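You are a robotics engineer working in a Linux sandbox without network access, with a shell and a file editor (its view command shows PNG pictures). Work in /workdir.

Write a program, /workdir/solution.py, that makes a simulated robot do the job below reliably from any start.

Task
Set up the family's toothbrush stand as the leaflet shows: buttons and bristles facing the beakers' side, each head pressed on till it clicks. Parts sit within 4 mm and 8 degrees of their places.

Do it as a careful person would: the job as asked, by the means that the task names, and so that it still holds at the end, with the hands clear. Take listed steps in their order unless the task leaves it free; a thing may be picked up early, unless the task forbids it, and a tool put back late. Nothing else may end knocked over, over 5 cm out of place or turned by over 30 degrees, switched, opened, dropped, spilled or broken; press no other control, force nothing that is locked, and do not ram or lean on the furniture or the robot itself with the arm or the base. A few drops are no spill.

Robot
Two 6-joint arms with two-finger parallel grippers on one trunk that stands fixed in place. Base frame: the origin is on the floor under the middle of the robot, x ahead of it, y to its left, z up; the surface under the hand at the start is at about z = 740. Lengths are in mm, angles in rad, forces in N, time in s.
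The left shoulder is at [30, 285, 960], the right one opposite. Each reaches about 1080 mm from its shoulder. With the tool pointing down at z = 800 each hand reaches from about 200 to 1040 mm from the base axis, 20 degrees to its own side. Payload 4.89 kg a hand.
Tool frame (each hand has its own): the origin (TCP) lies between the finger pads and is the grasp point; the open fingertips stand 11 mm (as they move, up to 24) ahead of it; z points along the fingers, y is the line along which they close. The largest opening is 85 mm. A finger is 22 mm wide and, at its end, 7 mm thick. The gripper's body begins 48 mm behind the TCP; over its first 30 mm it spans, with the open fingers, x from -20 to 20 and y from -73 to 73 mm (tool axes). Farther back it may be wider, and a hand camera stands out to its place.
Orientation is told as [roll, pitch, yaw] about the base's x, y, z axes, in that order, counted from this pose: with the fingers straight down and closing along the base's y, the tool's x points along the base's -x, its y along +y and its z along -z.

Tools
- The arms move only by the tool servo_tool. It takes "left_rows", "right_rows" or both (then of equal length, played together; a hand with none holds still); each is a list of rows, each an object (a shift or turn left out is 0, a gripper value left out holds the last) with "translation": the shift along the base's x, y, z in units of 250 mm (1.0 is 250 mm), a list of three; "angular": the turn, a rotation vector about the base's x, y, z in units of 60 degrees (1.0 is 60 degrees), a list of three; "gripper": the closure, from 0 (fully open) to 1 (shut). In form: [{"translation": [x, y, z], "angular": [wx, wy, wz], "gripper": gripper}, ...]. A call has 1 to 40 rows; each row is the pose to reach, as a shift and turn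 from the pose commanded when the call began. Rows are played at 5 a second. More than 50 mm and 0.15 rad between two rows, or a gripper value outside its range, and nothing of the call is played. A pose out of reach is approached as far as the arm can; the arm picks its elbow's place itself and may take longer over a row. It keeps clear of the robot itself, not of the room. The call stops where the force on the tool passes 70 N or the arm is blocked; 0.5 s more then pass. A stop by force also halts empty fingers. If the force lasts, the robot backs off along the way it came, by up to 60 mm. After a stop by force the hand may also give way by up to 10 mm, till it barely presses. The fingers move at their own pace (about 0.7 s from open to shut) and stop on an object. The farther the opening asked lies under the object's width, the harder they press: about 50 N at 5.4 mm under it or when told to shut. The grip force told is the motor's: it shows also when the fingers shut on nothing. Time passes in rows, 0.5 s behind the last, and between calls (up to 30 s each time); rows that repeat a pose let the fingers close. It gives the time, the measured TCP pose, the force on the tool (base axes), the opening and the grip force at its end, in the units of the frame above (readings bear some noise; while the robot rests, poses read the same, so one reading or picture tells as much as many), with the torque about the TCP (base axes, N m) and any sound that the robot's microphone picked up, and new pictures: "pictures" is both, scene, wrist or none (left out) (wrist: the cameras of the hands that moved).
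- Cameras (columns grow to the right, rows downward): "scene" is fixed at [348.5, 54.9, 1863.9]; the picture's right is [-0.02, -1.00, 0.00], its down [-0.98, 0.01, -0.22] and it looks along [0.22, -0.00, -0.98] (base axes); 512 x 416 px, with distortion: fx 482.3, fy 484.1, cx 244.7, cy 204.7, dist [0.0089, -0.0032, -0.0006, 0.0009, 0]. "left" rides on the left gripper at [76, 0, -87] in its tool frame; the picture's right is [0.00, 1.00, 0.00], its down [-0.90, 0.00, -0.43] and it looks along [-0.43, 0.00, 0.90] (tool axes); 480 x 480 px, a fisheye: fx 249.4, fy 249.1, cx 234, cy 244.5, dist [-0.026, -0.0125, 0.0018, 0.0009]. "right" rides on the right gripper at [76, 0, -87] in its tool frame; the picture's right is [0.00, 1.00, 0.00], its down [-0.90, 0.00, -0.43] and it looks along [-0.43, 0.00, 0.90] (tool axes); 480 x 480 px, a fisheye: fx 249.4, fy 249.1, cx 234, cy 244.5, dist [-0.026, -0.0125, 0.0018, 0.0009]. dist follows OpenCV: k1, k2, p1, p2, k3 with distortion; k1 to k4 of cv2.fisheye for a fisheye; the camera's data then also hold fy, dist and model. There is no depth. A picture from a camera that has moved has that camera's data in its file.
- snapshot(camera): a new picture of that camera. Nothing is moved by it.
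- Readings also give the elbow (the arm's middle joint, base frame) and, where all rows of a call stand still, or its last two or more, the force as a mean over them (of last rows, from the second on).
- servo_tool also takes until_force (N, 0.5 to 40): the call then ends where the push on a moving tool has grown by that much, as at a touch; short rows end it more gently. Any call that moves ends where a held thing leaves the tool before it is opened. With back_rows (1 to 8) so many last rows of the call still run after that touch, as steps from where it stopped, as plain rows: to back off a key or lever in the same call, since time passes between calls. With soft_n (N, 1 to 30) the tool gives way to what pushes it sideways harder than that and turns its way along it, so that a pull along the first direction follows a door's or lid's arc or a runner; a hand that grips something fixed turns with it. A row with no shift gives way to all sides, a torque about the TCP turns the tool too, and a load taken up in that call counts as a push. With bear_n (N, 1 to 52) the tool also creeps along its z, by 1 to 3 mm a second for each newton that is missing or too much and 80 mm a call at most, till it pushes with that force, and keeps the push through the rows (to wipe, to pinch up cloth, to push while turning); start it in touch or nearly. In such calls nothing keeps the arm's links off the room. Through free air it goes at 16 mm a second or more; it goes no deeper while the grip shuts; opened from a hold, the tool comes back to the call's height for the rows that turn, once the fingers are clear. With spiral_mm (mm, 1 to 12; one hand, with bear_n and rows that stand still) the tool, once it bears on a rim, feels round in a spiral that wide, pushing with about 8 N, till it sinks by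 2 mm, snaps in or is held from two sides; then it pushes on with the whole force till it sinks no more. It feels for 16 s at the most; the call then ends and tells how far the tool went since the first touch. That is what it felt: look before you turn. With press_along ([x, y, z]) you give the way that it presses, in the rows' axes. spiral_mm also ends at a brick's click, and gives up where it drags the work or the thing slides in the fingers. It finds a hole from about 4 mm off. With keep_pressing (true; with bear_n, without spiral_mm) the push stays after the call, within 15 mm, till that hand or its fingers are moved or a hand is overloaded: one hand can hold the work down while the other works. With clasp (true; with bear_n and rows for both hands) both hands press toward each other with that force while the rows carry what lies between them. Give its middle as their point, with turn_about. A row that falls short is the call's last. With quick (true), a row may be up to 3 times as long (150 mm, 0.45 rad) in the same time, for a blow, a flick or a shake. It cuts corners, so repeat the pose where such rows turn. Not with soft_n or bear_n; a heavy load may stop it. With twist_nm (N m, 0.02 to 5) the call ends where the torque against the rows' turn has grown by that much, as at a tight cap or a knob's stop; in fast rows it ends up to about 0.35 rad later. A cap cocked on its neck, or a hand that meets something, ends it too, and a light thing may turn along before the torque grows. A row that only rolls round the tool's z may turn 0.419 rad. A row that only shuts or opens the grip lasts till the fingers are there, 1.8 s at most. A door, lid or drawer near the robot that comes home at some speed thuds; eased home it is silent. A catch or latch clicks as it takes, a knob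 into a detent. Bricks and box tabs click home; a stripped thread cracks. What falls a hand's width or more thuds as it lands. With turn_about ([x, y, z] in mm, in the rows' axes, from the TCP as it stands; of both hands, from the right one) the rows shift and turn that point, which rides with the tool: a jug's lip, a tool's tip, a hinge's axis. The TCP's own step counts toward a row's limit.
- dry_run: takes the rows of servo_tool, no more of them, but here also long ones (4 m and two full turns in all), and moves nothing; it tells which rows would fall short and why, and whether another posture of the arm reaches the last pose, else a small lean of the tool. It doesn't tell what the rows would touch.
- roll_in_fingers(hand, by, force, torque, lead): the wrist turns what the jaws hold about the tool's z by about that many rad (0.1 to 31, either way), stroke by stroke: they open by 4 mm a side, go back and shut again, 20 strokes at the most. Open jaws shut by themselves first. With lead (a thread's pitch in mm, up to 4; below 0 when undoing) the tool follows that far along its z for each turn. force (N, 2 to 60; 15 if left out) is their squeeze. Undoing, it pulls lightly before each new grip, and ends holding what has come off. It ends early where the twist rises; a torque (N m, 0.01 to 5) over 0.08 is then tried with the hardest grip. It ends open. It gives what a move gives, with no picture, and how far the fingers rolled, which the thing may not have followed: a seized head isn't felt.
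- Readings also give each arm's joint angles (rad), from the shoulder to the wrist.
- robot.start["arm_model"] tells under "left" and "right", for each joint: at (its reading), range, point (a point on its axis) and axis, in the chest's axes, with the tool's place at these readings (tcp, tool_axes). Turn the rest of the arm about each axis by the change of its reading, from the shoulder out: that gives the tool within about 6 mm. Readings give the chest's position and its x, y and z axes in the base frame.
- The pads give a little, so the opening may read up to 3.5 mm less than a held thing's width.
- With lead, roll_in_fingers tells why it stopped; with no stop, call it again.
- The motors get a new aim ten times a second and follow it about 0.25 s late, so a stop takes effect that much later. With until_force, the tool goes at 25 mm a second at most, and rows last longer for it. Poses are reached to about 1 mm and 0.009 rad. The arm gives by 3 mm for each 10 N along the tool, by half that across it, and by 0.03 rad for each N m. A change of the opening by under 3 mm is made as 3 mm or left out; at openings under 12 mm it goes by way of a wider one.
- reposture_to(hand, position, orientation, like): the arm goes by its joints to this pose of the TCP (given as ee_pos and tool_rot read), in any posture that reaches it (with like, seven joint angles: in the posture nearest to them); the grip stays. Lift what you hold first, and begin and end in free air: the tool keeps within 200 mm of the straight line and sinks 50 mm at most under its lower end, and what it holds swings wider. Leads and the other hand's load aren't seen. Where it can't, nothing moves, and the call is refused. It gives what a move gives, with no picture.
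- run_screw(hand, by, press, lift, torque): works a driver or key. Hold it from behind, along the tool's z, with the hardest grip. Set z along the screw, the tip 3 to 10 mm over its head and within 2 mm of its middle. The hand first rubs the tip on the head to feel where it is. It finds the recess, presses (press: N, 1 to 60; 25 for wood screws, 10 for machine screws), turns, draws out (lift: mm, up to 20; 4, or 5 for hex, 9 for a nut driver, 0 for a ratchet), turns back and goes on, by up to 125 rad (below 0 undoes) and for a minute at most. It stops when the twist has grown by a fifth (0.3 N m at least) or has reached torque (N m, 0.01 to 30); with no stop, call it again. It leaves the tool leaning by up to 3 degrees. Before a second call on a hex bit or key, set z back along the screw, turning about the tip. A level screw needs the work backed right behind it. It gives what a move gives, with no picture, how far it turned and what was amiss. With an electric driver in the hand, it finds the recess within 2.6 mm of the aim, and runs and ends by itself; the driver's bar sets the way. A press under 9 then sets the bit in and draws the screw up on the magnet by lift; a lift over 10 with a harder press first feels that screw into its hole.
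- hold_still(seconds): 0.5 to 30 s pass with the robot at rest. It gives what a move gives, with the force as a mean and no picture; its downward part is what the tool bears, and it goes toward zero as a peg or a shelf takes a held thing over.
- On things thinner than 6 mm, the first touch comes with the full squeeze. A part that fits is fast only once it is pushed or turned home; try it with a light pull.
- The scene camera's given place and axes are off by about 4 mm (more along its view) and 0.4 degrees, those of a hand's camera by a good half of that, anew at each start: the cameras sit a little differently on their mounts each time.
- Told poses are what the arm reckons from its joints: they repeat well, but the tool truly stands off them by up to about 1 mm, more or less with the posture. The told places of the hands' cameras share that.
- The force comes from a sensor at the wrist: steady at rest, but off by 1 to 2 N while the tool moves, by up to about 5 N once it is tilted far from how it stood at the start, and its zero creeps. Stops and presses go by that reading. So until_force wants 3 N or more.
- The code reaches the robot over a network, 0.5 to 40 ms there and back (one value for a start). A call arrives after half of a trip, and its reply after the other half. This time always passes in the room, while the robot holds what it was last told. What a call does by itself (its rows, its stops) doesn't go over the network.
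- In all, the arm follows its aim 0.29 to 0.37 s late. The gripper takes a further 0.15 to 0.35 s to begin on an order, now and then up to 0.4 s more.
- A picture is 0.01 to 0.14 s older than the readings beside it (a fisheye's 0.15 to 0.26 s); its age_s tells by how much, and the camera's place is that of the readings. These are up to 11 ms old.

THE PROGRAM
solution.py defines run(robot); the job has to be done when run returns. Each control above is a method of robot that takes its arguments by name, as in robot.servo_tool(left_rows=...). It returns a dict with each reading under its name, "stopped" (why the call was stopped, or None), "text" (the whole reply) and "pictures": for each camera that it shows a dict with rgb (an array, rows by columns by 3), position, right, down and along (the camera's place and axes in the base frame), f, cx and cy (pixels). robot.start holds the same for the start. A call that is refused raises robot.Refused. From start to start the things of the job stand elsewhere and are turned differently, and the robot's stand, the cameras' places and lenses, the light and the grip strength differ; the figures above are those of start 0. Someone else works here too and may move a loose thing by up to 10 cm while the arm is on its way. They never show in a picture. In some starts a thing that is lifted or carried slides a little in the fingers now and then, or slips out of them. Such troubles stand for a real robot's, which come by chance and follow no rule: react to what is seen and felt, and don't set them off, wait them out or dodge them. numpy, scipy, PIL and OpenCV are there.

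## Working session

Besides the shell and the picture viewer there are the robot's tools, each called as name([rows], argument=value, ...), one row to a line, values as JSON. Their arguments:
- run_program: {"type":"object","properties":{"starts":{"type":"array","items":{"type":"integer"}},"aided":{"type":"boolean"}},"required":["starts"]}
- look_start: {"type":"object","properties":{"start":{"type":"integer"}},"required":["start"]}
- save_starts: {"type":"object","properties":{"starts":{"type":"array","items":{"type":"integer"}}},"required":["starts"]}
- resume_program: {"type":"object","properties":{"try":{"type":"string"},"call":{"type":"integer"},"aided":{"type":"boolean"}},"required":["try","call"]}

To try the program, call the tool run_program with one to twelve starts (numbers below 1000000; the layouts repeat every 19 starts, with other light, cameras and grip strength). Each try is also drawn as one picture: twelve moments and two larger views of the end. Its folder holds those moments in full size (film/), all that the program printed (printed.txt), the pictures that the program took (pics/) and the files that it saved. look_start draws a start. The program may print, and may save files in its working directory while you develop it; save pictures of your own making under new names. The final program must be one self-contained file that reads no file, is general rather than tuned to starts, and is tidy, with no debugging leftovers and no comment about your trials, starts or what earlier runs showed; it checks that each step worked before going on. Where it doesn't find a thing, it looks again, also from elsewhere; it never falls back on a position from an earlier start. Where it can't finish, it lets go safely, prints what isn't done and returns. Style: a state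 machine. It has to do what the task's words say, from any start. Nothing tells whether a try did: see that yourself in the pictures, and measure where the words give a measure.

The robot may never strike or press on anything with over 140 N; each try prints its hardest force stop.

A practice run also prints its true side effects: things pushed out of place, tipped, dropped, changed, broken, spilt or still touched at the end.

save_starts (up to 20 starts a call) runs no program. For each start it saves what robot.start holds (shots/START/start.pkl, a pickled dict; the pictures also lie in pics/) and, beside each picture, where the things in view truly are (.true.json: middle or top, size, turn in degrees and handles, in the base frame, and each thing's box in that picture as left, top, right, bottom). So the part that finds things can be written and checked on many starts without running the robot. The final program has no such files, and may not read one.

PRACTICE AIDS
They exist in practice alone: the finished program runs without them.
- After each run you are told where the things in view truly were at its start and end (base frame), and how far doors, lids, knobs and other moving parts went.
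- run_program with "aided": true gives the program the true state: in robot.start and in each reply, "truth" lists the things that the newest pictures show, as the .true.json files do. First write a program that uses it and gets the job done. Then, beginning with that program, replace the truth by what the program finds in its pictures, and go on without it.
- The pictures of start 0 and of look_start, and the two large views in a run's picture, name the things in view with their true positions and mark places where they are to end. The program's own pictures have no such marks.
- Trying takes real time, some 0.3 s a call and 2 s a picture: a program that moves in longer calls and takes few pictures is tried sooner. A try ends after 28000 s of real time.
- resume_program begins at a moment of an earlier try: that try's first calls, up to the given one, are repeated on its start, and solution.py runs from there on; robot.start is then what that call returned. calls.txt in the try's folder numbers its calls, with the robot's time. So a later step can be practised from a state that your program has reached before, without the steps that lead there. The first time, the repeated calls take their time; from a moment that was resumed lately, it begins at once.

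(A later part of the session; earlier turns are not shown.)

```bash
cd /workdir && cat src/planning.py src/motion.py
```

```text
# ---------------------------------------------------------------- reach and clearance

SHOULDER = np.array([60.0, 420.0, 960.0])
UPPER_ARM, FOREARM, WRIST_ASIDE, WRIST_AHEAD, WRIST_TO_TCP = 425.0, 392.0, 134.0, 100.0, 242.0
MAX_STRETCH, MAX_ROLL, MAX_HEIGHT = 804.0, 2.95, 1080.0


def tool_down(x, y, z, yaw=0.0):
    return pose(x, y, z, yaw) @ DOWN


class Posture:
    """How an arm stands for each of a stack of tool poses."""

    def __init__(self, side, tools):
        base = SHOULDER * [1, side, 1]
        along, back = tools[:, :3, 2], -tools[:, :3, 0]
        wrist = tools[:, :3, 3] - WRIST_TO_TCP * along
        span = wrist - base
        self.radius = norm(span[:, :2])
        self.pan = np.arctan2(span[:, 1], span[:, 0]) + side * np.arcsin(np.minimum(1, WRIST_ASIDE / self.radius))
        self.outward = np.c_[np.cos(self.pan), np.sin(self.pan), np.zeros(len(tools))]
        left = np.cross(UP, self.outward)
        ahead = unit(np.cross(along, left))
        middle = wrist - WRIST_AHEAD * ahead
        root = middle + side * WRIST_ASIDE * left
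        self.stretch = norm(root - base)
        self.roll = np.arctan2(-np.sum(np.cross(ahead, back) * along, 1), np.sum(ahead * back, 1))
        bend = (UPPER_ARM ** 2 + self.stretch ** 2 - FOREARM ** 2) / (2 * UPPER_ARM * self.stretch)
        rise = np.arcsin((root - base)[:, 2] / self.stretch) + np.arccos(np.clip(bend, -1, 1))
        elbow = base + UPPER_ARM * (np.cos(rise)[:, None] * self.outward + np.sin(rise)[:, None] * UP)
        self.centres = np.stack([middle, middle - 20 * ahead, (middle + root) / 2]
                                + list(np.linspace(root, elbow, 7)), 1)
        self.radii = np.array([50, 48, 48, 60, 48, 46, 46, 48, 55, 70.0])

    @property
    def reachable(self):
        return (self.stretch <= MAX_STRETCH) & (np.abs(self.roll) <= MAX_ROLL) & (self.radius > 230)


@functools.cache
def hand_balls(gap):
    """The hand with its camera as balls in the tool frame: x, y, z, radius."""
    balls = [(x, side * (gap / 2 + y), fingertip(gap), 0) for x in (-11, 11) for y in (0, 7.5) for side in (1, -1)]
    for a, b, thick, wide in hand_bars(gap):
        for y, z in np.linspace(a, b, int(norm(np.subtract(b, a)) / (1.6 * thick)) + 2):
            balls += [(x, y, z, thick) for x in np.linspace(thick - wide, wide - thick, 2 + int(wide > 2 * thick))]
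    balls += [(0, y, -98, 32) for y in (-12, 12)] + [(0, 0, z, 41) for z in (-125, -155, -185)]
    balls += [(0, 0, z, 50) for z in (-225, -260)] + [(48, 0, -104, 14), (62, 0, -100, 14)]
    balls += [(80 + x, y, -96 + z, 12) for x, y, z in itertools.product((-7, 7), repeat=3)]
    balls += [(-44, y, z, 15) for y in (-10, 10) for z in (-90, -106)]
    return np.array(balls, float)


def load_balls(thing, held):
    """A held thing as points in the tool frame."""
    rings = [np.linspace(a, b, 4)[:, ::4] for _, piece in thing.pieces for a, b in zip(piece, piece[1:])]
    points = apply(held, np.concatenate(rings).reshape(-1, 3))
    return np.c_[points, np.ones(len(points))]


def distance(tools, balls, blocks):
    return (block_distance(blocks, apply(tools, balls[:, :3])) - balls[:, 3]).min(-1)


def clearance(side, tools, balls, blocks):
    """For each tool pose, the room left between the arm with these balls and the blocks or the table."""
    arm = Posture(side, tools)
    over_table = (apply(tools, balls[:, :3])[..., 2] - balls[:, 3] - TABLE).min(-1)
    return np.min([distance(tools, balls, blocks), (block_distance(blocks, arm.centres) - arm.radii).min(-1),
                   (arm.centres[..., 2] - arm.radii - TABLE).min(-1), 12 * over_table], 0)


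def arm_blocks(side, tool):
    arm = Posture(side, tool[None])
    return ([block(r, r, -r, r, r, pose(*c)) for c, r in zip(arm.centres[0], arm.radii)]
            + [block(78, 76, -310, 25, 30, tool @ pose(x=20))])


# ---------------------------------------------------------------- paths

def coordinates(tool):
    """A tool pose as x, y, z, the turn about the upright, and the lean as a rotation vector."""
    upright = tool @ DOWN
    lean = unit(np.cross(UP, upright[:3, 2])) * tilt_of(upright)
    return np.r_[tool[:3, 3], yaw_of(upright), lean[:2]]


def through(corners):
    """Tool poses in small steps through these coordinates, and the leg that each lies on."""
    legs = []
    for a, b in zip(corners, corners[1:]):
        count = int(max(norm(b[:3] - a[:3]) / 7, norm(b[3:] - a[3:]) / 0.04)) + 1
        legs.append(np.linspace(a, b, count + 1)[1:])
    steps = np.vstack(legs)
    tools = np.tile(np.eye(4), (len(steps), 1, 1))
    turns = Rotation.from_rotvec(np.c_[steps[:, 4:], np.zeros(len(steps))]) * Rotation.from_rotvec(steps[:, 3:4] * UP)
    tools[:, :3, :3], tools[:, :3, 3] = turns.as_matrix() @ DOWN[:3, :3], steps[:, :3]
    return tools, np.repeat(np.arange(len(legs)), [len(leg) for leg in legs])


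def within_reach(side, tools, limit=MAX_STRETCH):
    """The poses, each drawn towards the shoulder as far as the arm needs."""
    tools = tools.copy()
    for _ in range(5):
        arm = Posture(side, tools)
        tools[:, :3, 3] -= arm.outward * np.maximum(arm.stretch - limit, 0)[:, None]
    return tools


def route(side, start, goal, balls, blocks, lowest=0.0):
    """A path up, across and down with the room left at each step; None where there is no free one."""
    ends = Posture(side, np.array([start, goal]))
    first, last = coordinates(start), coordinates(goal)
    winding = np.diff(ends.roll + ends.pan)[0]
    last[3] = first[3] + winding + wrap(last[3] - first[3] - winding)
    lowest = min(max(lowest, first[2], last[2]), MAX_HEIGHT)
    best = (5.0, None)
    for detour in (False, True):
        for height in np.linspace(lowest, MAX_HEIGHT, int((MAX_HEIGHT - lowest) / 30) + 2):
            up, over = first.copy(), last.copy()
            up[2] = over[2] = height
            nearer = [np.r_[min(c[0], 600), c[1:]] for c in (up, over)] if detour else []
            tools, legs = through([first, up, *nearer, over, last])
            tools = within_reach(side, tools, max(MAX_STRETCH, *ends.stretch) + 0.5)
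            arm = Posture(side, tools)
            if np.abs(np.unwrap(arm.roll)).max() > 3.08 or arm.radius.min() < 200:
                continue
            room = clearance(side, tools, balls, blocks)
            across = room[(legs > 0) & (legs < legs[-1])].min()
            if room.min() > min(3.0, room[0] - 1, room[-1] - 1) and across > best[0]:
                best = across, (tools, room)
                if across > 24:
                    return best[1]
    return best[1]


def split_at_descent(path):
    """The path as its way up and across, and its way down."""
    tools, room = path
    top = np.flatnonzero(tools[:, 2, 3] > tools[:, 2, 3].max() - 0.5)[-1]
    return (tools[:top + 1], room[:top + 1]), (tools[top:], room[top:])


# ---------------------------------------------------------------- grips

@dataclass(frozen=True)
class Grip:
    turns: tuple        # of the tool about the part's axis, in degrees; at 90 the camera faces the front
    height: float       # of the spot on the part's axis that the pads close on
    depth: float        # how far the fingertips reach past that spot
    width: float
    squeeze: float      # how far under the width the fingers are sent
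    cost: float = 0.0
    corner: float = 0.0  # a leaning hand takes the part this much nearer to the pads' corner on its foot's side

    @property
    def opening(self):
        return min(self.width + 15, FULL_GAP)

    @property
    def release(self):
        return self.width + 6

    def grasp(self, yaw, tilt):
        """The tool's pose in the part's frame."""
        return (pose(z=self.height, yaw=yaw) @ turn(y=-tilt) @ DOWN
                @ pose(x=-self.corner * np.sign(np.sin(2 * tilt).round(3)), z=self.depth - fingertip(self.width)))

    def grasps(self):
        return np.array([[self.grasp(yaw * DEG, tilt) for tilt in TILTS] for yaw in self.turns])


ALL_ROUND = tuple(range(0, 360, 15))
ACROSS, LENGTHWISE = (90, 270), (0, 180)
TILTS = np.array([0] + [side * angle for angle in (10, 20, 30, 40, 50, 60, 90, 120, 135, 150) for side in (1, -1)]) * DEG
GRIPS = {
    HANDLE: [Grip((90,), 100, 7, 28, 8), Grip((270,), 100, 7, 28, 8, 0.5), Grip(LENGTHWISE, 108, 7, 23.5, 8, 8)],
    RING: [Grip(ALL_ROUND, 5.5, 3.5, 16.3, 3.8, corner=7.5)],
    HEAD: [Grip((90,), 62, 15, 14, 9), Grip((270,), 62, 15, 14, 9, 0.5), Grip(ALL_ROUND, 17, 9, 13.3, 9, 4)],
    COVER: [Grip(ACROSS, 18, 10, 21.2, 3.7), Grip(LENGTHWISE, 18, 10, 24, 3.7, 0.5)],
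    HOOD: [Grip(LENGTHWISE, 64, 14, 40, 3.2), Grip(ACROSS, 64, 14, 74, 3.2, 2)],
    BEAKER: [Grip(ALL_ROUND, 76, 18, 53, 3.5)],
    TUBE: [Grip(LENGTHWISE, 92, 16, 21, 5.3), Grip(ACROSS, 92, 16, 44, 7, 2)],
}
# for a part that has fallen over: shallow, so that the fingertips stay off the table
RIGHTING_GRIPS = {
    HANDLE: [Grip(turns, height, 7, width, 8, cost, -4) for turns, width in ((ACROSS, 28), (LENGTHWISE, 24))
             for height, cost in ((75, 0), (96, 0.5), (50, 3))],
    RING: [Grip(ALL_ROUND, 6.5, 4.5, 16.3, 3.8, corner=-6)],
    HEAD: [Grip(ALL_ROUND, 17, 3.7, 13.3, 9, corner=-7.2)],
    COVER: [Grip(turns, height, 6.2, width, 3.7, corner=-4.8)
            for turns, width in ((ACROSS, 21.2), (LENGTHWISE, 24)) for height in (18, 10)],
    HOOD: [Grip(turns, height, 10, width, 3.2) for turns, width in ((ACROSS, 74), (LENGTHWISE, 40)) for height in (55, 25)],
    BEAKER: [Grip(ALL_ROUND, 62, 12, 52.3, 3.5), Grip(ALL_ROUND, 20, 12, 48.3, 3.5)],
    TUBE: [Grip(ACROSS, 60, 7, 36, 5.3, corner=-4)],
}


def grips_of(thing):
    return (GRIPS if thing.upright else RIGHTING_GRIPS)[thing.shape]


@dataclass
class Plan:
    cost: float
    side: int
    thing: Thing
    grip: Grip
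    grasp: np.ndarray   # the tool in the part's frame
    spin: float         # the part's turn about its axis at the goal, where that makes no difference

    @property
    def key(self):
        return self.side, self.thing, self.grip, round(self.grasp[2, 0], 1)


def between_pads(thing, held, plan):
    """The thing's pose in the tool frame once the closing pads have centred it and squared it up."""
    spot = apply(held, UP * plan.grip.height)
    squared = inverse(plan.grasp)
    x, _, z = spot - apply(squared, UP * plan.grip.height)
    return pose(x, 0, z) @ squared


def pose_cost(side, tools, lift, gap, blocks, touching):
    """How awkward each pose is to work at and to leave straight up; infinite where it can't be done."""
    raised = np.array([shifted(tools, UP * height) for height in (0, lift / 2, lift)])
    arms = [Posture(side, level) for level in raised[::2]]
    lean = np.arccos(np.clip(-tools[:, 2, 2], -1, 1))
    possible = arms[0].reachable & arms[1].reachable & (lean < 62 * DEG)
    cost = np.full(len(tools), np.inf)
    if possible.any():
        poses, balls = raised[:, possible].reshape(-1, 4, 4), hand_balls(gap)
        room = clearance(side, poses, balls, blocks).reshape(3, -1).min(0)
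        fits = distance(poses, balls, touching).reshape(3, -1).min(0) > 0.3
        cost[possible] = np.where(fits & (room > 1.5), 6 * ramp(room, 14, 1.5) ** 2, np.inf)
    return (cost + lean / (20 * DEG) + (lean / (45 * DEG)) ** 4 + 0.7 * ramp(arms[1].stretch, 785, MAX_STRETCH)
            + ramp(np.abs(arms[0].roll), 2.6, MAX_ROLL))


def grip_costs(side, thing, T, lift, opened, blocks, touching, like=None):
    """For each grip, a table of the costs of its turns (rows) and tilts (columns) on the thing at T.

    Given other such tables, it leaves out the tilts that those rule out.
    """
    tables = []
    for k, grip in enumerate(grips_of(thing)):
        tools = T @ grip.grasps
        wanted = (np.abs(tools[..., 2, 1]) < 0.2) & (np.isfinite(like[k]).any(0) if like else True)
        cost = np.full(wanted.shape, np.inf)
        if wanted.any():
            cost[wanted] = pose_cost(side, tools[wanted], lift, grip.opening if opened else grip.release, blocks,
                                     touching + thing.blocks(T))
        tables.append(cost + 0.3 * (TILTS < 0))
    return tables


def pair_up(side, thing, picks, places, turned):
    """The plans that a pick and a place allow together; turned is the turn from the one to the other."""
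    plans = []
    period = 360 / thing.shape.symmetry if thing.shape.symmetry else 15
    for grip, pick, place in zip(grips_of(thing), picks, places):
        spin = np.subtract.outer(grip.turns, grip.turns).T
        cost = np.where((spin % period == 0)[..., None], pick[:, None] + place[None], np.inf)
        cost += grip.cost + 0.15 * np.abs(wrap(turned + spin * DEG))[..., None]
        for t in np.flatnonzero(np.isfinite(cost).any((0, 1))):
            for index in np.argsort(cost[..., t], axis=None)[:3]:
                a, b = divmod(index, len(grip.turns))
                if np.isfinite(cost[a, b, t]):
                    plans.append(Plan(cost[a, b, t], side, thing, grip, grip.grasps[a, t], spin[a, b] * DEG))
    return plans
# ---------------------------------------------------------------- the hands

class Trouble(Exception):
    """Something did not go as it should; the job looks at it afresh."""


class Hand:
    """One arm with its gripper and camera. It keeps the pose that it last commanded, as rows count from there."""

    def __init__(self, robot, name):
        self.robot, self.name = robot, name
        self.side = 1 if name == "left" else -1
        self.mount = CAMERA_MOUNT
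        self.calibrated = False
        self.load = None            # the thing in the fingers
        self.held = None            # its pose in the tool frame
        self.heard = ""
        self.zero = np.zeros(3)
        self._read(robot.start)
        self.aim = self.pose

    def _read(self, reply):
        self.pose = pose(*reply[self.name + "_ee_pos"])
        self.pose[:3, :3] = Rotation.from_euler("xyz", reply[self.name + "_tool_rot"]).as_matrix() @ DOWN[:3, :3]
        self.gap = reply[self.name + "_finger_gap"]
        self.squeeze = reply[self.name + "_grip_force"]
        self.force = reply[self.name + "_contact_force"] - self.zero
        self.heard += " ".join(line for line in reply.get("text", "").splitlines() if line.startswith("heard"))
        self.picture = reply.get("pictures", {}).get(self.name)

    def play(self, poses, gap=None, look=False, **options):
        """Plays the poses as rows. Returns why the arm stopped short, or None."""
        poses = list(poses) + [poses[-1]] * (2 if look else 1)
        while poses:
            batch, poses = poses[:40], poses[40:]
            rows = [{"translation": ((T[:3, 3] - self.aim[:3, 3]) / 250).tolist(),
                     "angular": (Rotation.from_matrix(T[:3, :3] @ self.aim[:3, :3].T).as_rotvec() / (60 * DEG)).tolist()}
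                    for T in batch]
            if gap is not None:
                rows[0]["gripper"] = float(np.clip(1 - gap / FULL_GAP, 0, 1))
            pictures = "wrist" if look and not poses else "none"
            reply = self.robot.servo_tool(**{self.name + "_rows": rows}, pictures=pictures, **options)
            self._read(reply)
            self.aim = self.pose if reply["stopped"] else batch[-1]
            if reply["stopped"]:
                return reply["stopped"]
        return None

    def line(self, goal, step):
        """Poses from the commanded one straight to the goal, at most step mm apart."""
        shift = goal[:3, 3] - self.aim[:3, 3]
        spin = Rotation.from_matrix(goal[:3, :3] @ self.aim[:3, :3].T).as_rotvec()
        count = int(max(norm(shift) / step, norm(spin) / min(0.14, 0.012 * step))) + 1
        return [pose(*self.aim[:3, 3] + shift * k) @ turn(*spin * k) @ pose(*-self.aim[:3, 3]) @ self.aim
                for k in np.linspace(0, 1, count + 1)[1:]]

    def move(self, goal, step=12.0, **options):
        self._run(self.line(goal, step), **options)

    def tare(self):
        self.zero, self.force = self.zero + self.force, np.zeros(3)

    def touch(self, goal, force, step, **options):
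        """Goes straight towards the goal till something pushes back; tells whether it did."""
        start, way = self.aim, unit((goal - self.aim)[:3, 3])
        stopped = self.play(self.line(goal, step), until_force=force, **options)
        if stopped and "as was asked" not in stopped:
            raise Trouble(f"the {self.name} arm {stopped}")
        if stopped:
            self.aim = shifted(start, way * (way @ (self.pose - start)[:3, 3]))
        return bool(stopped)

    def trim(self, view):
        """Makes up for half of what the hand falls short of its commanded pose; the rest comes and goes by itself."""
        log("  trim", brief(inverse(self.aim) @ view.tool))  # dbg
        short = inverse(self.aim) @ view.tool
        self.aim = self.aim @ pose(*short[:3, 3] / 2) @ turn(*Rotation.from_matrix(short[:3, :3]).as_rotvec() / 2)

    def rise(self, height, **options):
        goal = shifted(self.aim, UP * np.clip(MAX_HEIGHT - self.aim[2, 3], 0, height))
        self.move(within_reach(self.side, goal[None], MAX_STRETCH + 4)[0], 8, **options)

    def follow(self, tools, room, **options):
        """Follows a path, the more slowly the less room there is."""
        pace = np.clip(8 + minimum_filter1d(room, 9), 12, 46)
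        rows = [self.aim]
        for T, following, step in zip(tools, tools[1:], pace):
            spin = Rotation.from_matrix(following[:3, :3] @ rows[-1][:3, :3].T).magnitude()
            if norm(following[:3, 3] - rows[-1][:3, 3]) > step or spin > 0.14:
                rows.append(T)
        self._run(rows[1:] + [tools[-1]], **options)

    def _run(self, poses, **options):
        stopped = self.play(poses, **options)
        if stopped:
            raise Trouble(f"the {self.name} arm {stopped}")

    def set_gap(self, gap, look=False):
        self._run([self.aim], gap=gap, look=look)

    def view(self):
        picture = self.picture or self.robot.snapshot(camera=self.name)["pictures"][self.name]
        self.picture = None
        return View(picture, self)

    @property
    def is_holding(self):
        return self.squeeze > 4 and self.gap > 6

    @property
    def balls(self):
        own = hand_balls(round(self.gap))
        return own if self.load is None else np.vstack([own, load_balls(self.load, self.held)])
```

```bash
cd /workdir && cat src/geometry.py; cat e2.py exp2.py dbg.py build.py
```

```text
"""Sets up the toothbrush stand as its leaflet shows, with the two hand cameras as the only eyes.

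Lengths are in mm and angles in rad. A pose is a 4 x 4 matrix. A part's frame has its origin in the
middle of its foot, z up and its front (button, bristles, the stand's beaker side) towards -y.
"""
import collections
import copy
import functools
import itertools
from dataclasses import dataclass, field
from enum import Enum, auto

import cv2
import numpy as np
from scipy.ndimage import minimum_filter1d
from scipy.spatial.transform import Rotation

# ---------------------------------------------------------------- poses

TABLE = 740.0
DEG = np.pi / 180
FAR = 120.0
UP = np.array([0.0, 0.0, 1.0])
DOWN = np.diag([-1.0, 1.0, -1.0, 1.0])


def pose(x=0.0, y=0.0, z=0.0, yaw=0.0):
    c, s = np.cos(yaw), np.sin(yaw)
    return np.array([[c, -s, 0, x], [s, c, 0, y], [0, 0, 1, z], [0, 0, 0, 1.0]])


def turn(x=0.0, y=0.0, z=0.0):
    """The pose that turns by this rotation vector."""
    T = np.eye(4)
    T[:3, :3] = Rotation.from_rotvec([x, y, z]).as_matrix()
    return T


def inverse(T):
    out = np.eye(4)
    out[:3, :3] = T[:3, :3].T
    out[:3, 3] = -T[:3, 3] @ T[:3, :3]
    return out


def apply(T, points):
    """Points carried by one pose, or by each of a stack of poses."""
    points = np.asarray(points, float)
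    if points.ndim == 1:
        return T[..., :3, :3] @ points + T[..., :3, 3]
    return points @ np.swapaxes(T[..., :3, :3], -1, -2) + T[..., None, :3, 3]


def shifted(T, by):
    return pose(*by) @ T


def yaw_of(T):
    return np.arctan2(T[1, 0] - T[0, 1], T[0, 0] + T[1, 1])


def heading_of(T):
    """The way that a part's axis points on the table if it lies, or else its turn."""
    return np.arctan2(T[1, 2], T[0, 2]) if abs(T[2, 2]) < 0.7 else np.arctan2(T[1, 0], T[0, 0])


def tilt_of(T):
    return np.arccos(np.clip(T[2, 2], -1, 1))


def wrap(angle, period=2 * np.pi):
    return (angle + period / 2) % period - period / 2


def norm(v):
    return np.linalg.norm(v, axis=-1)


def unit(v):
    return v / (norm(v)[..., None] + 1e-12)


def ramp(value, zero, one):
    return np.clip((value - zero) / (one - zero), 0, 1)


# ---------------------------------------------------------------- shapes

def outline(half_x, half_y, radius=None, count=32):
    """Points round a rectangle with rounded corners; with no radius, round an ellipse."""
    angle = (np.arange(count) + 0.5) * 2 * np.pi / count
    way = np.c_[np.cos(angle), np.sin(angle)]
    if radius is None:
        return way * [half_x, half_y]
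    return np.sign(way) * [half_x - radius, half_y - radius] + way * radius


def loft(*sections, frame=np.eye(4)):
    """The corners of a convex piece; a section is its z with a radius or with the measures of an outline."""
    rings = [np.c_[outline(*(s[1:] if len(s) > 2 else s[1:] * 2)), np.full(32, s[0])] for s in sections]
    return apply(frame, np.array(rings).reshape(-1, 3)).reshape(len(sections), 32, 3)


def block(half_x, half_y, low, high, radius=0.0, frame=np.eye(4)):
    """A bounding block with rounded upright edges: its middle's pose and its measures."""
    return frame @ pose(z=(low + high) / 2), np.array([half_x, half_y, (high - low) / 2, radius], float)


def block_distance(blocks, points):
    """How far each point lies outside the nearest block (below 0: inside); only counts up to FAR."""
    points = np.asarray(points, np.float32)
    nearest = np.full(points.shape[:-1], FAR, np.float32)
    if not points.size:
        return nearest
    low, high = points.reshape(-1, 3).min(0), points.reshape(-1, 3).max(0)
    for T, size in blocks:
        middle, half = T[:3, 3], np.abs(T[:3, :3]) @ size[:3]
        if (np.maximum(low - middle, middle - high) - half).max() > FAR:
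            continue
        x, y, z, radius = size.tolist()
        q = np.abs((points - middle.astype(np.float32)) @ T[:3, :3].astype(np.float32))
        a, b, c = q[..., 0] - (x - radius), q[..., 1] - (y - radius), q[..., 2] - z
        side = np.sqrt(np.maximum(a, 0) ** 2 + np.maximum(b, 0) ** 2) + np.minimum(np.maximum(a, b), 0) - radius
        whole = np.sqrt(np.maximum(side, 0) ** 2 + np.maximum(c, 0) ** 2) + np.minimum(np.maximum(side, c), 0)
        nearest = np.minimum(nearest, whole)
    return nearest


def hidden_by(blocks, eye, points, margin=0.0):
    """Which points have one of the blocks between them and the eye."""
    hidden = np.zeros(points.shape[:-1], bool)
    if not len(blocks) or not points.size:
        return hidden
    sight = points.reshape(-1, 3).mean(0) - eye
    spread = norm(points - eye - sight).max()
    middles = np.array([T[:3, 3] for T, _ in blocks]) - eye
    aside = norm(middles - np.clip(middles @ sight / (sight @ sight), 0, 1)[:, None] * sight)
    near = aside < spread + margin + norm(np.array([size[:3] for _, size in blocks]))
    for T, size in itertools.compress(blocks, near):
        start = (eye - T[:3, 3]) @ T[:3, :3]
        way = (points - eye) @ T[:3, :3] + 1e-9
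        half = size[:3] + [margin, margin, 0]
        first, second = (-half - start) / way, (half - start) / way
        enter, leave = np.minimum(first, second).max(-1), np.maximum(first, second).min(-1)
        hidden |= (enter < leave) & (enter < 0.998) & (leave > 0)
    return hidden


@dataclass(eq=False)
class Shape:
    """What a kind of thing looks like (convex pieces), the room it takes and how it can lie."""
    pieces: list                # (colour, corners); colour None is the thing's own
    blocks: list
    symmetry: int               # equal looks in one turn about z; 0 for round things
    rests: list = field(default_factory=list)   # poses on the table other than upright
    marks: list = field(default_factory=list)   # flat patches: (colour, frame, (half x, half y, radius))
    shaded: float = -np.inf     # edges below this height lie in the thing's own shade and tell little

    def __post_init__(self):
        self.corners = np.vstack([piece.reshape(-1, 3) for _, piece in self.pieces])
        self.height = self.corners[:, 2].max()
        self.middle = np.array([0, 0, self.height / 2])


HANDLE_LENGTH, HANDLE_SHOULDER = 159.0, 130.0
RING_HEIGHT, HEAD_LENGTH, COVER_HEIGHT = 9.0, 69.0, 27.5
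STAND_TOP, HOLE_FLOOR, RECESS_FLOOR, PEG_FOOT, PEG_TOP = 30.0, 8.0, 23.0, 24.0, 41.0
SOCKETS = {"pink": (-105.0, 38.0), "blue": (-45.0, 38.0), "green": (15.0, 38.0)}
BEAKER_HOLES = {"purple": (-103.0, -30.0), "teal": (-28.0, -30.0)}
TUBE_HOLE, RECESS = (100.0, 38.0), (88.0, -30.0)
PEGS = [(70.0, -25.0), (106.0, -25.0)]
RACK_TOP, RACK_PEGS = 14.0, [-92.0, -46.0, 0.0, 46.0, 92.0]
FRONT = turn(x=90 * DEG)                        # its z points to the front
FACE = pose(z=62) @ FRONT                       # a head's round face
LEAFLET_FACE = turn(x=-28 * DEG)
TABLE_HALF = np.array([350.0, 675.0])
WALL_GAP, SHELF_DEPTH, SHELF_HEIGHT = 100.0, 340.0, 680.0


def lying(height, roll=0.0, pitch=90 * DEG):
    return pose(z=height) @ turn(y=pitch) @ pose(yaw=roll)


def upended(height):
    return lying(height, pitch=np.pi)


def hole(x, y, *size):
    return "hole", pose(x, y, STAND_TOP), size


STAND = Shape(
    [("white", loft((0, 145, 68, 6), (STAND_TOP, 145, 68, 6)))], [block(145, 68, 0, STAND_TOP, 6)], 1,
    marks=[hole(x, y, 14.5, 12.5, 0.5) for x, y in SOCKETS.values()] + [hole(x, 17, 5, 5, 5) for x, _ in SOCKETS.values()]
    + [hole(x, y, 25.5, 25.5, 25.5) for x, y in BEAKER_HOLES.values()]
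    + [hole(*TUBE_HOLE, 14.5, 14.5, 14.5), hole(*RECESS, 38, 21, 0.5)], shaded=STAND_TOP - 1)
RACK = Shape([("wood", loft((0, 115, 22, 1), (RACK_TOP, 115, 22, 1)))], [block(115, 22, 0, RACK_TOP)], 2)
HANDLE = Shape(
    [(None, loft((0, 12, 10, 6.5), (3, 14, 12, 8), (102, 14, 12, 8), (HANDLE_SHOULDER, 9, 9, 9)))],
    [block(14, 12, 0, 112, 8), block(12, 11, 112, HANDLE_SHOULDER, 9), block(3, 3, HANDLE_SHOULDER, HANDLE_LENGTH, 3)],
    1, [lying(height, k * 90 * DEG) for k, height in enumerate((14, 12, 14, 12))],
    [("button", pose(0, -12.5, 88.5) @ FRONT, (5.5, 6, 5.5)), ("button", pose(0, -12.2, 62) @ FRONT, (1.9, 11, 0.1))])
RING = Shape([(None, loft((0, 8.3), (RING_HEIGHT, 8.3)))], [block(8.3, 8.3, 0, RING_HEIGHT, 8.3)], 0, [lying(8.3)])
HEAD = Shape(
    [("pale", loft((0, 6.6), (23, 6.6), (34, 4.8))), ("pale", loft((34, 4.8), (56, 3.8))),
     ("pale", loft((-3.6, 7), (3.9, 7), frame=FACE)), ("bristle", loft((3.9, 6.1), (12.3, 6.1), frame=FACE))],
    [block(6.6, 6.6, 0, 30, 6.6), block(5, 5, 30, 56, 5), block(7, 7, -4, 12.5, 7, FACE)],
    1, [lying(6.8), lying(6.8, np.pi), lying(8.6, -90 * DEG, 95 * DEG), lying(6.6, 90 * DEG, 85 * DEG)])
COVER = Shape([("yellow", loft((0, 10.6, 12, 4.5), (COVER_HEIGHT, 10.6, 12, 4.5)))],
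              [block(10.6, 12, 0, COVER_HEIGHT, 4)], 2, [lying(10.6), lying(12, 90 * DEG), upended(COVER_HEIGHT)])
HOOD = Shape([("glass", loft((0, 37, 20, 2), (78, 37, 20, 2)))], [block(37, 20, 0, 78, 2)], 2,
             [lying(37), lying(20, 90 * DEG), upended(78)], [("glass", pose(z=77.7), (37.4, 20, 2))])
BEAKER = Shape([(None, loft((0, 23.2), (79.5, 27)))], [block(25, 25, 0, 40, 25), block(27, 27, 40, 80, 27)], 0,
               [lying(23.2, pitch=87.3 * DEG), upended(79.5)])
TUBE = Shape(
    [("red", loft((29, 15.3), (83, 20, 9.3))), ("pale", loft((83, 20, 9.3), (132, 24.4, 1))),
     ("pale", loft((0, 13.6), (27, 13.6)))],
    [block(14, 14, 0, 26, 14), block(18, 15, 26, 62, 14), block(21, 11, 62, 95, 9), block(24, 7, 95, 132, 4)],
    2, [lying(19, 90 * DEG, 96 * DEG)])
LEAFLET = Shape([("white", loft((0, 211, 0.5, 0.5), (301, 211, 0.5, 0.5), frame=LEAFLET_FACE))],
                [block(212, 110, -20, 302, 0, LEAFLET_FACE @ pose(y=109))], 1)


@dataclass(eq=False)
class Thing:
    name: str
    shape: Shape
    colour: str = None
    local: np.ndarray = None    # its pose on its base, None while it is not found
    base: "Thing" = None        # what it stands in; None if it is loose
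    doubtful: bool = False      # whether it takes a closer look to tell how it lies
    mistaken: list = field(default_factory=list)    # blocks of what was last wrongly taken for it

    @property
    def found(self):
        return self.local is not None and (self.base is None or self.base.found)

    @property
    def pose(self):
        return self.local if self.base is None else self.base.pose @ self.local

    def put(self, T, base=None):
        self.base = base
        self.local = T if base is None or T is None else inverse(base.pose) @ T

    @property
    def upright(self):
        return tilt_of(self.pose) < 20 * DEG

    @property
    def pieces(self):
        return [(colour or self.colour, corners) for colour, corners in self.shape.pieces]

    def blocks(self, T=None):
        T = self.pose if T is None else T
        return [(T @ frame, size) for frame, size in self.shape.blocks]


# ---------------------------------------------------------------- the gripper

CAMERA_MOUNT = np.array([[0, -0.9026, -0.4305, 76.2], [1, 0, 0, 0], [0, -0.4305, 0.9026, -87.3], [0, 0, 0, 1.0]])
FULL_GAP = 85.0


def fingertip(gap):
    """How far the fingertips stand ahead of the TCP."""
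    return np.sqrt(57.5 ** 2 - (gap / 2 - 5.7) ** 2) - 33.3


def finger_links(gap):
    """One finger as bars in the tool's y-z plane: (from, to, half thickness, half width)."""
    inner, tip = gap / 2, fingertip(gap)
    joint = np.array([inner + 7.5, tip - 44.2])
    heel = joint + [18, -6.5]
    swing = np.arctan2(37, 44) - np.arctan2(joint[0] - 13.2, joint[1] + 77.5)
    knuckle = np.array([30.6, -83.5]) + pose(yaw=swing)[:2, :2] @ [31.5, -4.1]
    return [((inner + 3.75, tip - 3.75), (inner + 3.75, tip - 33.75), 3.75, 11),
            ((inner + 9.5, tip - 22), joint + [1.5, 0], 4.5, 9),
            (joint, heel, 5.5, 9), (heel, knuckle, 6, 11), (knuckle, (30.6, -83.5), 6.5, 11),
            (joint, (13.2, -77.5), 6, 20)]


def hand_bars(gap):
    """Both fingers and the palm."""
    bars = [((side * a[0], a[1]), (side * b[0], b[1]), thick, wide)
            for a, b, thick, wide in finger_links(gap) for side in (1, -1)]
    return bars + [((-22, -58), (22, -58), 10, 20), ((-30, -74), (30, -74), 12, 24)]
# practice only: let each part fall, then photograph how it lies
class _Truth:
    def __init__(s, r):
        s.r, s.start, s.Refused, s.last = r, r.start, r.Refused, []
    def __getattr__(s, k):
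        def f(**kw):
            o = getattr(s.r, k)(**kw)
            if o.get("pictures"):
                s.last = o.get("truth")
            return o
        return f

def _things(robot):
    t = robot.last
    return t["things"] if isinstance(t, dict) else t or []

def _match(part, entry):
    n = entry["name"]
    key = {HEAD: "brush head", HANDLE: "handle", BEAKER: "beaker", TUBE: "tube", HOOD: "hood", COVER: "cover", RING: "ring"}[part.shape]
    return key in n and (part.colour or "") in n and not (part.shape is HEAD and "handle" in n)

def run(robot):
    robot = _Truth(robot)
    job = Job(robot)
    job.survey()
    scene = job.scene
    rng = np.random.default_rng(int(abs(scene.stand.pose[0, 3] * 100)))
    data = []
    def shot(tag, view):
        data.append(dict(tag=tag, eye=(view.tool @ CAMERA_MOUNT)[:3, 3], hand=view.hand.name, gap=view.hand.gap, mount=view.hand.mount, truth=_things(robot), call=_N[0]))
    fallen = {}
    order = [RING, COVER, HEAD, TUBE, HOOD, BEAKER, HANDLE]
    try:
        for part in sorted(scene.parts, key=lambda p: order.index(p.shape)):
            if not part.found or part.base is None and part.shape is HEAD:
                continue
            try:
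                plans = []
                for side in (1, -1):
                    picks = scene._costs(side, part, part.pose, part.base, True, 30)
                    plans += pair_up(side, part, picks, picks, 0.0)
                job.step = set_down(part, part.pose)
                job.plan = scene._first_workable(job.step, plans)
                if not job.plan:
                    continue
                job.hand = hand = job.hands[job.plan.side]
                job.approach()
                at = part.pose.copy()
                job.grasp()
                h = rng.uniform(40, 200)
                goal = within_reach(hand.side, shifted(hand.aim, UP * min(h, MAX_HEIGHT - hand.aim[2, 3]) + np.r_[rng.normal(0, 6, 2), 0])[None])[0]
                goal = goal @ turn(*rng.normal(0, 0.08, 2), 0)
                goal = within_reach(hand.side, goal[None])[0]
                hand.move(goal, 30)
                hand.load = None
                hand.set_gap(min(hand.gap + 25, 85))
                hand.rise(150)
                hand.set_gap(85, look=True)
                shot("after " + part.name, hand.view())
                near = [e for e in _things(robot) if _match(part, e) and not any(
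                    p.found and p.shape is part.shape and norm(apply(p.pose, p.shape.middle) - e["centre"]) < 8 for p in scene.parts)]
                log("dropped", part.name, round(h), at[:3, 3], near)
                if near:
                    e = min(near, key=lambda e: norm(np.array(e["centre"][:2]) - at[:2, 3]))
                    fallen[part] = np.array(e["centre"])
                    r = part.shape.height / 2 if e["tilt"] > 10 else 10
                    scene.room.clutter.append(block(r, r, 0, e["foot_top_z"][1] - TABLE, r, pose(*e["centre"][:2], TABLE)))
            except Trouble as t:
                log("trouble", part.name, t)
                job.hand.load = None
                job.hand.set_gap(min(job.hand.gap + 10, 85))
                job.hand.rise(100)
        seen = {}
        for hand in job.hands.values():
            job.park(job.hands[-hand.side])
            for x, y in SURVEY_SPOTS[hand.side]:
                for v in job.look_from(hand, [tool_down(x, y, MAX_HEIGHT)]):
                    shot("survey", v)
                    for e in _things(robot):
                        seen[e["name"], tuple(e["centre"])] = e
        done = []
        for e in seen.values():
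            c = np.array(e["centre"])
            if "stand" in e["name"] or "rack" in e["name"] or "leaf" in e["name"] or c[2] < 730 or any(norm(c - d) < 4 for d in done):
                continue
            done.append(c)
            log("lies", e)
            if e["tilt"] < 5 and not any(k in e["name"] for k in ("cover", "hood", "beaker")):
                continue
            hand = job.hands[1 if c[1] > 0 else -1]
            job.park(job.hands[-hand.side])
            for yaw in np.array([-135, -45, 45, 135]) * DEG:
                for h in (45, 80, 130, 200):
                    tool = within_reach(hand.side, (pose(c[0], c[1], e["foot_top_z"][1] + h, yaw) @ DOWN @ pose(x=25 + 0.3 * h))[None])[0]
                    path = job.way(hand, tool, 0)
                    if path and path[1].min() > 15:
                        hand.follow(*path, look=True, gap=FULL_GAP)
                        shot(("close", e["name"], e["centre"]), hand.view())
                        break
    finally:
        pickle.dump(dict(data=data, stand=scene.stand.pose, rack=scene.rack.pose, table=scene.room.table, leaflet=scene.room.leaflet.local), open("fallen.pkl", "wb"))
import sys
parts=[open(f'/workdir/src/{m}.py').read() for m in ('geometry','vision','planning','motion','job','machine')]
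open('/workdir/solution.py','w').write('\n\n'.join(parts)+'\n\n'+open(sys.argv[1]).read()+'\n\n'+open('/workdir/dbg.py').read())
import pickle, time as _time
_N = [0, 0.0]
_KEPT = []
np.set_printoptions(precision=1, suppress=True, linewidth=250)
_LOG = open("log.txt", "w")
_print = print
def log(*a):
    _print(f"[{_N[0]}]", *a, file=_LOG, flush=True)
def print(*a):
    log("PRINT", *a)
    _print(f"[{_N[0]}]", *a)
def brief(T):
    return " ".join(f"{v:.1f}" for v in T[:3, 3]) + " / " + " ".join(f"{v:.1f}" for v in Rotation.from_matrix(T[:3, :3]).as_rotvec() / DEG)
_SH = dict(STAND=STAND, RACK=RACK, HANDLE=HANDLE, RING=RING, HEAD=HEAD, COVER=COVER, HOOD=HOOD, BEAKER=BEAKER, TUBE=TUBE)
def _shape(t):
    return next((k for k, v in _SH.items() if v is t.shape), None)
def keep(view, thing, before, after, scene):
    h = view.hand
    _KEPT.append(dict(call=_N[0], eye=(view.tool @ CAMERA_MOUNT)[:3, 3], hand=h.name, gap=h.gap, mount=h.mount, name=thing.name, shape=_shape(thing), colour=thing.colour,
                      before=before, after=after, load=h.load and (_shape(h.load), h.load.colour, h.held), own=thing is h.load,
                      things=[(t.name, _shape(t), t.colour, t.pose, t is thing) for t in scene.known], room=scene.room.blocks))
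class _Counted:
    def __init__(s, r):
        s.r, s.start, s.Refused = r, r.start, r.Refused
    def __getattr__(s, k):
        def f(**kw):
            _N[0] += 1
            o = getattr(s.r, k)(**kw)
            _N[1] = o.get("t", _N[1])
            for l in o["text"].splitlines():
                if not l.startswith(("left", "right", "chest", "t:", "pic", "heard: snap")) and "as was asked" not in l and "pics/" not in l:
                    log("TEXT", l[:300])
            return o
        return f
_run = run
def run(robot):
    try:
        _run(_Counted(robot))
    finally:
        log("t", _N[1], "cpu", round(_time.process_time()))
        pickle.dump(_KEPT, open("kept.pkl", "wb"))
"""build.py [final]: concatenate src into solution.py; without 'final' the debug lines stay in"""
import sys,re
final='final' in sys.argv
parts=[open(f'/workdir/src/{m}.py').read().strip('\n') for m in ('geometry','vision','planning','motion','job','machine')]
s='\n\n\n'.join(parts)+'\n'
if final:
    s=''.join(l for l in s.splitlines(True) if not l.rstrip().endswith('# dbg'))
else:
    s+='\n\n'+open('/workdir/dbg.py').read()
open('/workdir/solution.py','w').write(s)
compile(s,'solution.py','exec');print(len(s.splitlines()),'lines')
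```

```bash
cd /workdir && sed -n 1,300p src/vision.py
```

```text
# ---------------------------------------------------------------- pictures

# colour: (hue, hue tolerance in degrees, saturation where it begins and where it is sure)
HUES = {"pink": (-14, 16, 0.14, 0.3), "red": (3, 10, 0.35, 0.55), "wood": (36, 12, 0.14, 0.26),
        "yellow": (50, 14, 0.25, 0.45), "green": (130, 26, 0.12, 0.26), "teal": (180, 15, 0.25, 0.45),
        "blue": (212, 16, 0.22, 0.4), "bristle": (216, 22, 0.12, 0.3), "purple": (274, 24, 0.15, 0.3)}


class View:
    """One picture of a hand camera: its geometry, and its colours measured against the table's grey."""

    def __init__(self, picture, hand):
        told = np.eye(4)
        told[:3, :3] = Rotation.from_matrix(np.array([picture[k] for k in ("right", "down", "along")]).T).as_matrix()
        told[:3, 3] = picture["position"]
        self.hand = hand
        self.tool = told @ inverse(CAMERA_MOUNT)
        self.focal = np.array([picture["f"], picture.get("fy", picture["f"])])
        self.centre = np.array([picture["cx"], picture["cy"]])
        self.lens = np.r_[np.array(picture["dist"])[3::-1], 1.0]
        self.open = self._open_pixels(picture["rgb"], hand.gap)
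        self.rgb = np.ascontiguousarray(picture["rgb"])
        self.grey = self._table_grey(self.rgb)
        self._maps = {}

    @property
    def camera(self):
        return self.tool @ self.hand.mount

    @property
    def eye(self):
        return self.camera[:3, 3]

    def project(self, points):
        camera = self.camera
        q = (points - camera[:3, 3]) @ camera[:3, :3]
        off = np.hypot(q[..., 0], q[..., 1]) + 1e-9
        angle = np.minimum(np.arctan2(off, q[..., 2]), 1.6)
        return q[..., :2] * (angle * np.polyval(self.lens, angle ** 2) / off)[..., None] * self.focal + self.centre

    def on_level(self, pixels, z):
        """Where the pixels' rays meet the level z."""
        q = (np.asarray(pixels, float) - self.centre) / self.focal
        angle = bent = norm(q) + 1e-9
        for _ in range(6):
            angle = bent / np.polyval(self.lens, angle ** 2)
        ray = np.concatenate([q * (np.sin(angle) / bent)[..., None], np.cos(angle)[..., None]], -1)
        ray = ray @ self.camera[:3, :3].T
        return self.eye + ray * ((z - self.eye[2]) / np.minimum(ray[..., 2], -1e-3))[..., None]

    @staticmethod
    def sample(image, pixels):
        flat = np.asarray(pixels, np.float32).reshape(-1, 2)
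        rows = np.resize(flat, (len(flat) // 1024 + 1, 1024, 2))
        values = cv2.remap(image, rows, None, cv2.INTER_LINEAR).reshape((-1,) + image.shape[2:])
        return values[:len(flat)].reshape(pixels.shape[:-1] + image.shape[2:])

    def shows(self, colour, pixels):
        return self.sample(self.map(colour), pixels) / np.float32(255)

    def is_open(self, pixels):
        return self.sample(self.open, pixels) == 255

    def _open_pixels(self, rgb, gap):
        """255 where the picture shows the room: inside the lens' circle and beside the gripper."""
        mask = np.zeros(rgb.shape[:2], np.uint8)
        cv2.circle(mask, (rgb.shape[1] // 2, rgb.shape[0] // 2), int(self.focal[0]), 255, -1)
        for a, b, thick, wide in hand_bars(gap) + [((-42, -100), (42, -100), 22, 34)]:
            a, b = np.array(a), np.array(b)
            along = unit(b - a) * thick
            across = np.array([-along[1], along[0]])
            stops = np.linspace(a - along, b + along, 4)
            for ends in zip(stops, stops[1:]):
                corners = [(x, *(end + side * across)) for end in ends for side in (1, -1) for x in (wide, 0, -wide)]
                pixels = self.project(apply(self.tool, corners))
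                cv2.fillConvexPoly(mask, cv2.convexHull(np.round(pixels).astype(np.int32)), 0)
        return cv2.erode(mask, np.ones((5, 5), np.uint8), borderValue=0)

    def without(self, thing, held):
        """The same view with the thing that the hand holds blanked out."""
        if thing is None:
            return self
        view = copy.copy(self)
        view.open = self.open.copy()
        for _, piece in thing.pieces:
            hull = cv2.convexHull(np.round(self.project(apply(self.tool @ held, piece.reshape(-1, 3)))).astype(np.int32))
            cv2.fillConvexPoly(view.open, hull, 0)
            cv2.polylines(view.open, [hull], True, 0, 5)
        return view

    def _table_grey(self, rgb):
        v, u = np.mgrid[2:rgb.shape[0]:4, 2:rgb.shape[1]:4]
        spots = self.on_level(np.stack([u, v], -1), TABLE)
        usable = self.open[v, u] > 0
        near = usable & (np.abs(spots[..., 0] - 760) < 300) & (np.abs(spots[..., 1] - 50) < 620)
        colours = rgb[v, u][near if near.sum() > 600 else usable].astype(float) + 1
        dull = colours[colours.min(1) > 0.7 * colours.max(1)]
        level = dull.mean(1)
        dark = np.percentile(level, 20)
        return np.median(dull[(level > 0.8 * dark) & (level < 1.45 * dark)], 0).astype(np.float32)

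    def map(self, colour):
        """How much each pixel is of that colour, from 0 to 255."""
        if colour not in self._maps:
            self._maps[colour] = (255 * self._measure(colour)).astype(np.uint8)
        return self._maps[colour]

    def _measure(self, colour):
        smooth = cv2.GaussianBlur(self.rgb / self.grey, (0, 0), 1.2 if colour == "glass" else 0.6)
        hue, saturation, value = cv2.split(cv2.cvtColor(smooth, cv2.COLOR_RGB2HSV))
        grey = ramp(saturation, 0.27, 0.17)
        if colour == "white":
            return grey * ramp(value, 1.3, 1.75)
        if colour == "pale":
            return grey * ramp(value, 1.05, 1.45)
        if colour == "bright":
            return grey * ramp(value, 1.55, 1.85)
        if colour == "table":
            return ramp(saturation, 0.22, 0.14) * ramp(value, 1.55, 1.3) * ramp(value, 0.35, 0.5)
        if colour == "glass":
            tint = (smooth[..., 2] + 0.5 * smooth[..., 1] - 1.5 * smooth[..., 0]) / (value + 0.05)
            return ramp(tint, 0.04, 0.14) * ramp(saturation, 0.42, 0.3) * ramp(np.abs(wrap(hue - 203, 360)), 55, 35)
        middle, tolerance, weak, strong = HUES[colour]
        in_hue = ramp(np.abs(wrap(hue - middle, 360)), 1.5 * tolerance, tolerance)
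        return in_hue * ramp(saturation, weak, strong) * ramp(value, 0.15, 0.3)

    def sees(self, points, blocks=(), margin=1.0):
        return self.is_open(self.project(points)) & ~hidden_by(blocks, self.eye, points, margin)


# ---------------------------------------------------------------- fitting a thing's edges

def silhouette(thing, T, view):
    """Points along the edges that the view should show: (colour, points, outward directions) for each piece."""
    eye = apply(inverse(T), view.eye)
    ahead = unit(thing.shape.middle - eye)
    right = unit(np.cross(ahead, [0.3, 0.5, 0.8]))
    axes = np.array([right, np.cross(ahead, right), ahead]).T

    def flat(points):
        q = (points - eye) @ axes
        return (100 * q[:, :2] / q[:, 2:]).astype(np.float32)

    def along(loop, spacing):
        steps = np.roll(loop, -1, 0) - loop
        ends = np.cumsum(norm(steps))
        marks = np.arange(spacing / 2, ends[-1], spacing)
        k = np.searchsorted(ends, marks)
        return loop[k] + steps[k] - unit(steps[k]) * (ends[k] - marks)[:, None], unit(steps[k])

    spacing = max(norm(thing.shape.middle - eye) / 110, 1.0)
    corners = [piece.reshape(-1, 3) for _, piece in thing.pieces]
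    loops = [c[cv2.convexHull(flat(c), returnPoints=False)[:, 0]] for c in corners]
    edges = []
    for (colour, _), loop in zip(thing.pieces, loops):
        points, tangents = along(loop, spacing)
        outward = unit(np.cross(tangents, points - eye))
        outward *= np.sign(np.sum(outward * (points - loop.mean(0)), 1))[:, None]
        keep = points[:, 2] > thing.shape.shaded
        for (other_colour, _), other in zip(thing.pieces, loops):
            if other is not loop and (other_colour == colour or norm(other.mean(0) - eye) < norm(loop.mean(0) - eye)):
                border = flat(other)
                keep &= [cv2.pointPolygonTest(border, tuple(q), False) < 0 for q in flat(points + outward).tolist()]
        edges.append((colour, points[keep], outward[keep]))
    for colour, frame, size in thing.shape.marks:
        if unit(eye - frame[:3, 3]) @ frame[:3, 2] > 0.25:
            points, tangents = along(apply(frame, np.c_[outline(*size), np.zeros(32)]), spacing * 0.7)
            outward = unit(np.cross(tangents, points - eye))
            outward *= np.sign(np.sum(outward * (points - frame[:3, 3]), 1))[:, None]
            edges.append((colour, points, -outward if colour == "hole" else outward))
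    return [(colour, apply(T, points), outward @ T[:3, :3].T) for colour, points, outward in edges]


def find_edges(view, colour, pixels, normals, reach):
    """How far along each normal the colour ends (pixels), and whether such an edge is there."""
    steps = np.arange(-reach - 3, reach + 3.01, 0.5)
    lines = pixels[:, None] + normals[:, None] * steps[:, None]
    rgb = view.sample(view.rgb, lines) / view.grey
    if colour in ("white", "hole", "button"):
        signal = 2 * np.log(rgb.min(-1) + 0.3)
        fall = signal[:, 4:-8] - signal[:, 8:-4]
        if colour != "button":
            fall *= view.shows("pale", lines)[:, 2:-10]
    else:
        signal = rgb @ [-12, 4, 8] if colour == "glass" else view.shows(colour, lines)
        fall = signal[:, 3:-9] - signal[:, 9:-3]
        change = norm(rgb[:, 4:-8] - rgb[:, 8:-4])
        fall = fall * (0.6 + 0.4 * change / (change.max(1, keepdims=True) + 1e-6))
        contrast = change / (norm(rgb[:, 6:-6]) + 0.3)
        fall = np.maximum(fall, 0.55 * contrast / (contrast + 0.06))
    best = np.argmax(fall * (1 - 0.4 * (steps[6:-6] / reach) ** 2), 1)
    rows = np.arange(len(best))
    window = rgb[rows[:, None], best[:, None] + np.arange(2, 11)]
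    inside, outside = window[:, :2].mean(1), window[:, -2:].mean(1)
    step = inside - outside
    share = np.einsum("kij,kj->ki", window[:, 2:-2] - outside[:, None], step) / (np.sum(step ** 2, 1)[:, None] + 1e-6)
    offset = steps[best + 6] - 1.25 + 0.5 * np.clip(share, -0.1, 1.1).sum(1)
    return offset, (fall[rows, best] > 0.3) & view.is_open(pixels + normals * offset[:, None])


def measure_edges(thing, T, view, blocks, reach):
    """For the visible edge points: where they are, pixels moved for each mm, the edge's offset, and if it was found."""
    out = []
    for colour, points, outward in silhouette(thing, T, view):
        seen = view.sees(points, blocks)
        if seen.any():
            points, outward = points[seen], outward[seen]
            pixels = view.project(points)
            slopes = view.project(points[:, None] + 0.1 * np.eye(3)) - pixels[:, None]
            normals = unit(np.einsum("kij,ki->kj", np.linalg.pinv(slopes).transpose(0, 2, 1), outward))
            out.append((points, 10 * np.einsum("kij,kj->ki", slopes, normals),
                        *find_edges(view, colour, pixels, normals, reach)))
    if not out:
        return np.zeros((0, 3)), np.zeros((0, 3)), np.zeros(0), np.zeros(0, bool)
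    return [np.concatenate(column) for column in zip(*out)]


def motion_rows(points, slopes, frame):
    """Pixels that each edge moves for a shift along, and a turn about, the frame's axes."""
    return np.c_[slopes @ frame[:3, :3], np.cross(points - frame[:3, 3], slopes) @ frame[:3, :3]]


def nudge(frame, step):
    return frame @ pose(*step[:3]) @ turn(*step[3:6]) @ inverse(frame)


def robust_step(rows, offsets, spread, so_far, scale):
    """Least squares with outliers played down and a prior that holds the sum of steps near zero."""
    step = np.zeros(len(spread))
    for width in (4 * scale, 2 * scale, scale, scale):
        weights = 1 / (1 + ((offsets - rows @ step) / width) ** 2) / 0.6 ** 2
        normal = rows.T @ (rows * weights[:, None]) + np.diag(spread ** -2.0)
        step = np.linalg.solve(normal, rows.T @ (weights * offsets) - so_far / spread ** 2)
    return step


ON_TABLE = (8, 8, 1e-3, 1e-5, 1e-5, 0.3)


@dataclass
class Fit:
    pose: np.ndarray
    share: float        # of the edge points in view, those that lie on an edge of the picture
    count: int
    closeness: float = 0.0      # like share, but each point counts by how near it lies

    @property
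    def good(self):
        return self.share > 0.5 and self.count >= 12


def fit(thing, T, views, blocks=(), spread=ON_TABLE, reach=5.0, frame=None):
    """Moves the pose till the thing's edges lie on the pictures'; spread is the leeway along and about the frame's axes."""
    spread = np.r_[spread, 0.25]
    total = np.zeros(7)
    frame = pose(*apply(T, thing.shape.middle)) if frame is None else frame
    for radius in [reach] * 2 + [r for r in (6.0, 3.0) if r < reach] + [1.5] * 2:
        now = nudge(frame, total) @ T
        points, slopes, offsets, found = map(np.concatenate, zip(*[
            measure_edges(thing, now, view, blocks, radius) for view in views]))
        rows = np.c_[motion_rows(points, slopes, frame), np.ones(len(points))]
        offsets = offsets - total[6]
        step = robust_step(rows[found], offsets[found], spread, total, max(0.4, radius / 5))
        total += step
    misses = np.where(found, np.abs(offsets - rows @ step), np.inf)
    on_edge, expected = int(np.sum(misses < 0.9)), max(len(found), 1)
    return Fit(nudge(frame, total) @ T, on_edge / expected, on_edge, np.sum(1 / (1 + (misses / 0.5) ** 2)) / expected)


def refit(thing, T, view, blocks, spread, frame, gain, starts=()):
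    """Like fit, also from the given other poses, but T stands unless another pose does better by the gain."""
    kept = fit(thing, T, [view], blocks, np.full(6, 1e-6), 1.5)
    best = fit(thing, T, [view], blocks, spread, 4, frame)
    others = [fit(thing, start, [view], blocks, spread, 4, start @ inverse(T) @ frame) for start in starts]
    best = max([best] + others, key=lambda result: result.closeness - 0.04 * (result is not best))
    log("  refit", thing.name, brief(inverse(frame) @ best.pose @ inverse(T) @ frame), f"{kept.closeness:.2f} {best.closeness:.2f} {best.share:.2f}", best.count)  # dbg
    return best if best.good and best.closeness > kept.closeness + gain else kept


def slide_of(thing, T, view, blocks):
    """The rise (below 0: the drop) that best explains a held thing's edges, and how much better than none it does."""
    rises = np.arange(-18, 6.1, 0.5)
    scores = []
    for rise in rises:
        _, slopes, offsets, found = measure_edges(thing, shifted(T, UP * rise), view, blocks, 1.5)
        weights = np.clip(np.abs(slopes @ UP) - 0.15, 0, 1)
        scores.append(np.sum(weights * found / (1 + (offsets / 0.6) ** 2)) / (weights.sum() + 3))
    scores = np.array(scores)
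    moved = scores * (np.abs(rises) >= 2)
    log("  slide", rises[moved.argmax()], f"{scores[np.abs(rises) <= 1].max():.2f} {moved.max():.2f}")  # dbg
    return rises[moved.argmax()], moved.max() - scores[np.abs(rises) <= 1].max()


def calibrate(hand, stand, views, blocks):
    """Finds how the hand's camera truly sits, from views of the stand with the hand turned differently."""
    T, mount = stand.pose, hand.mount
    spread = np.array([8, 8, 1e-3, 1e-5, 1e-5, 0.1, 4, 4, 4, 0.01, 0.01, 0.01, 0.25])
    total = np.zeros(13)
    for radius in (6, 6, 4, 2.5, 1.5, 1.5):
        rows, offsets, expected = [], [], 0
```

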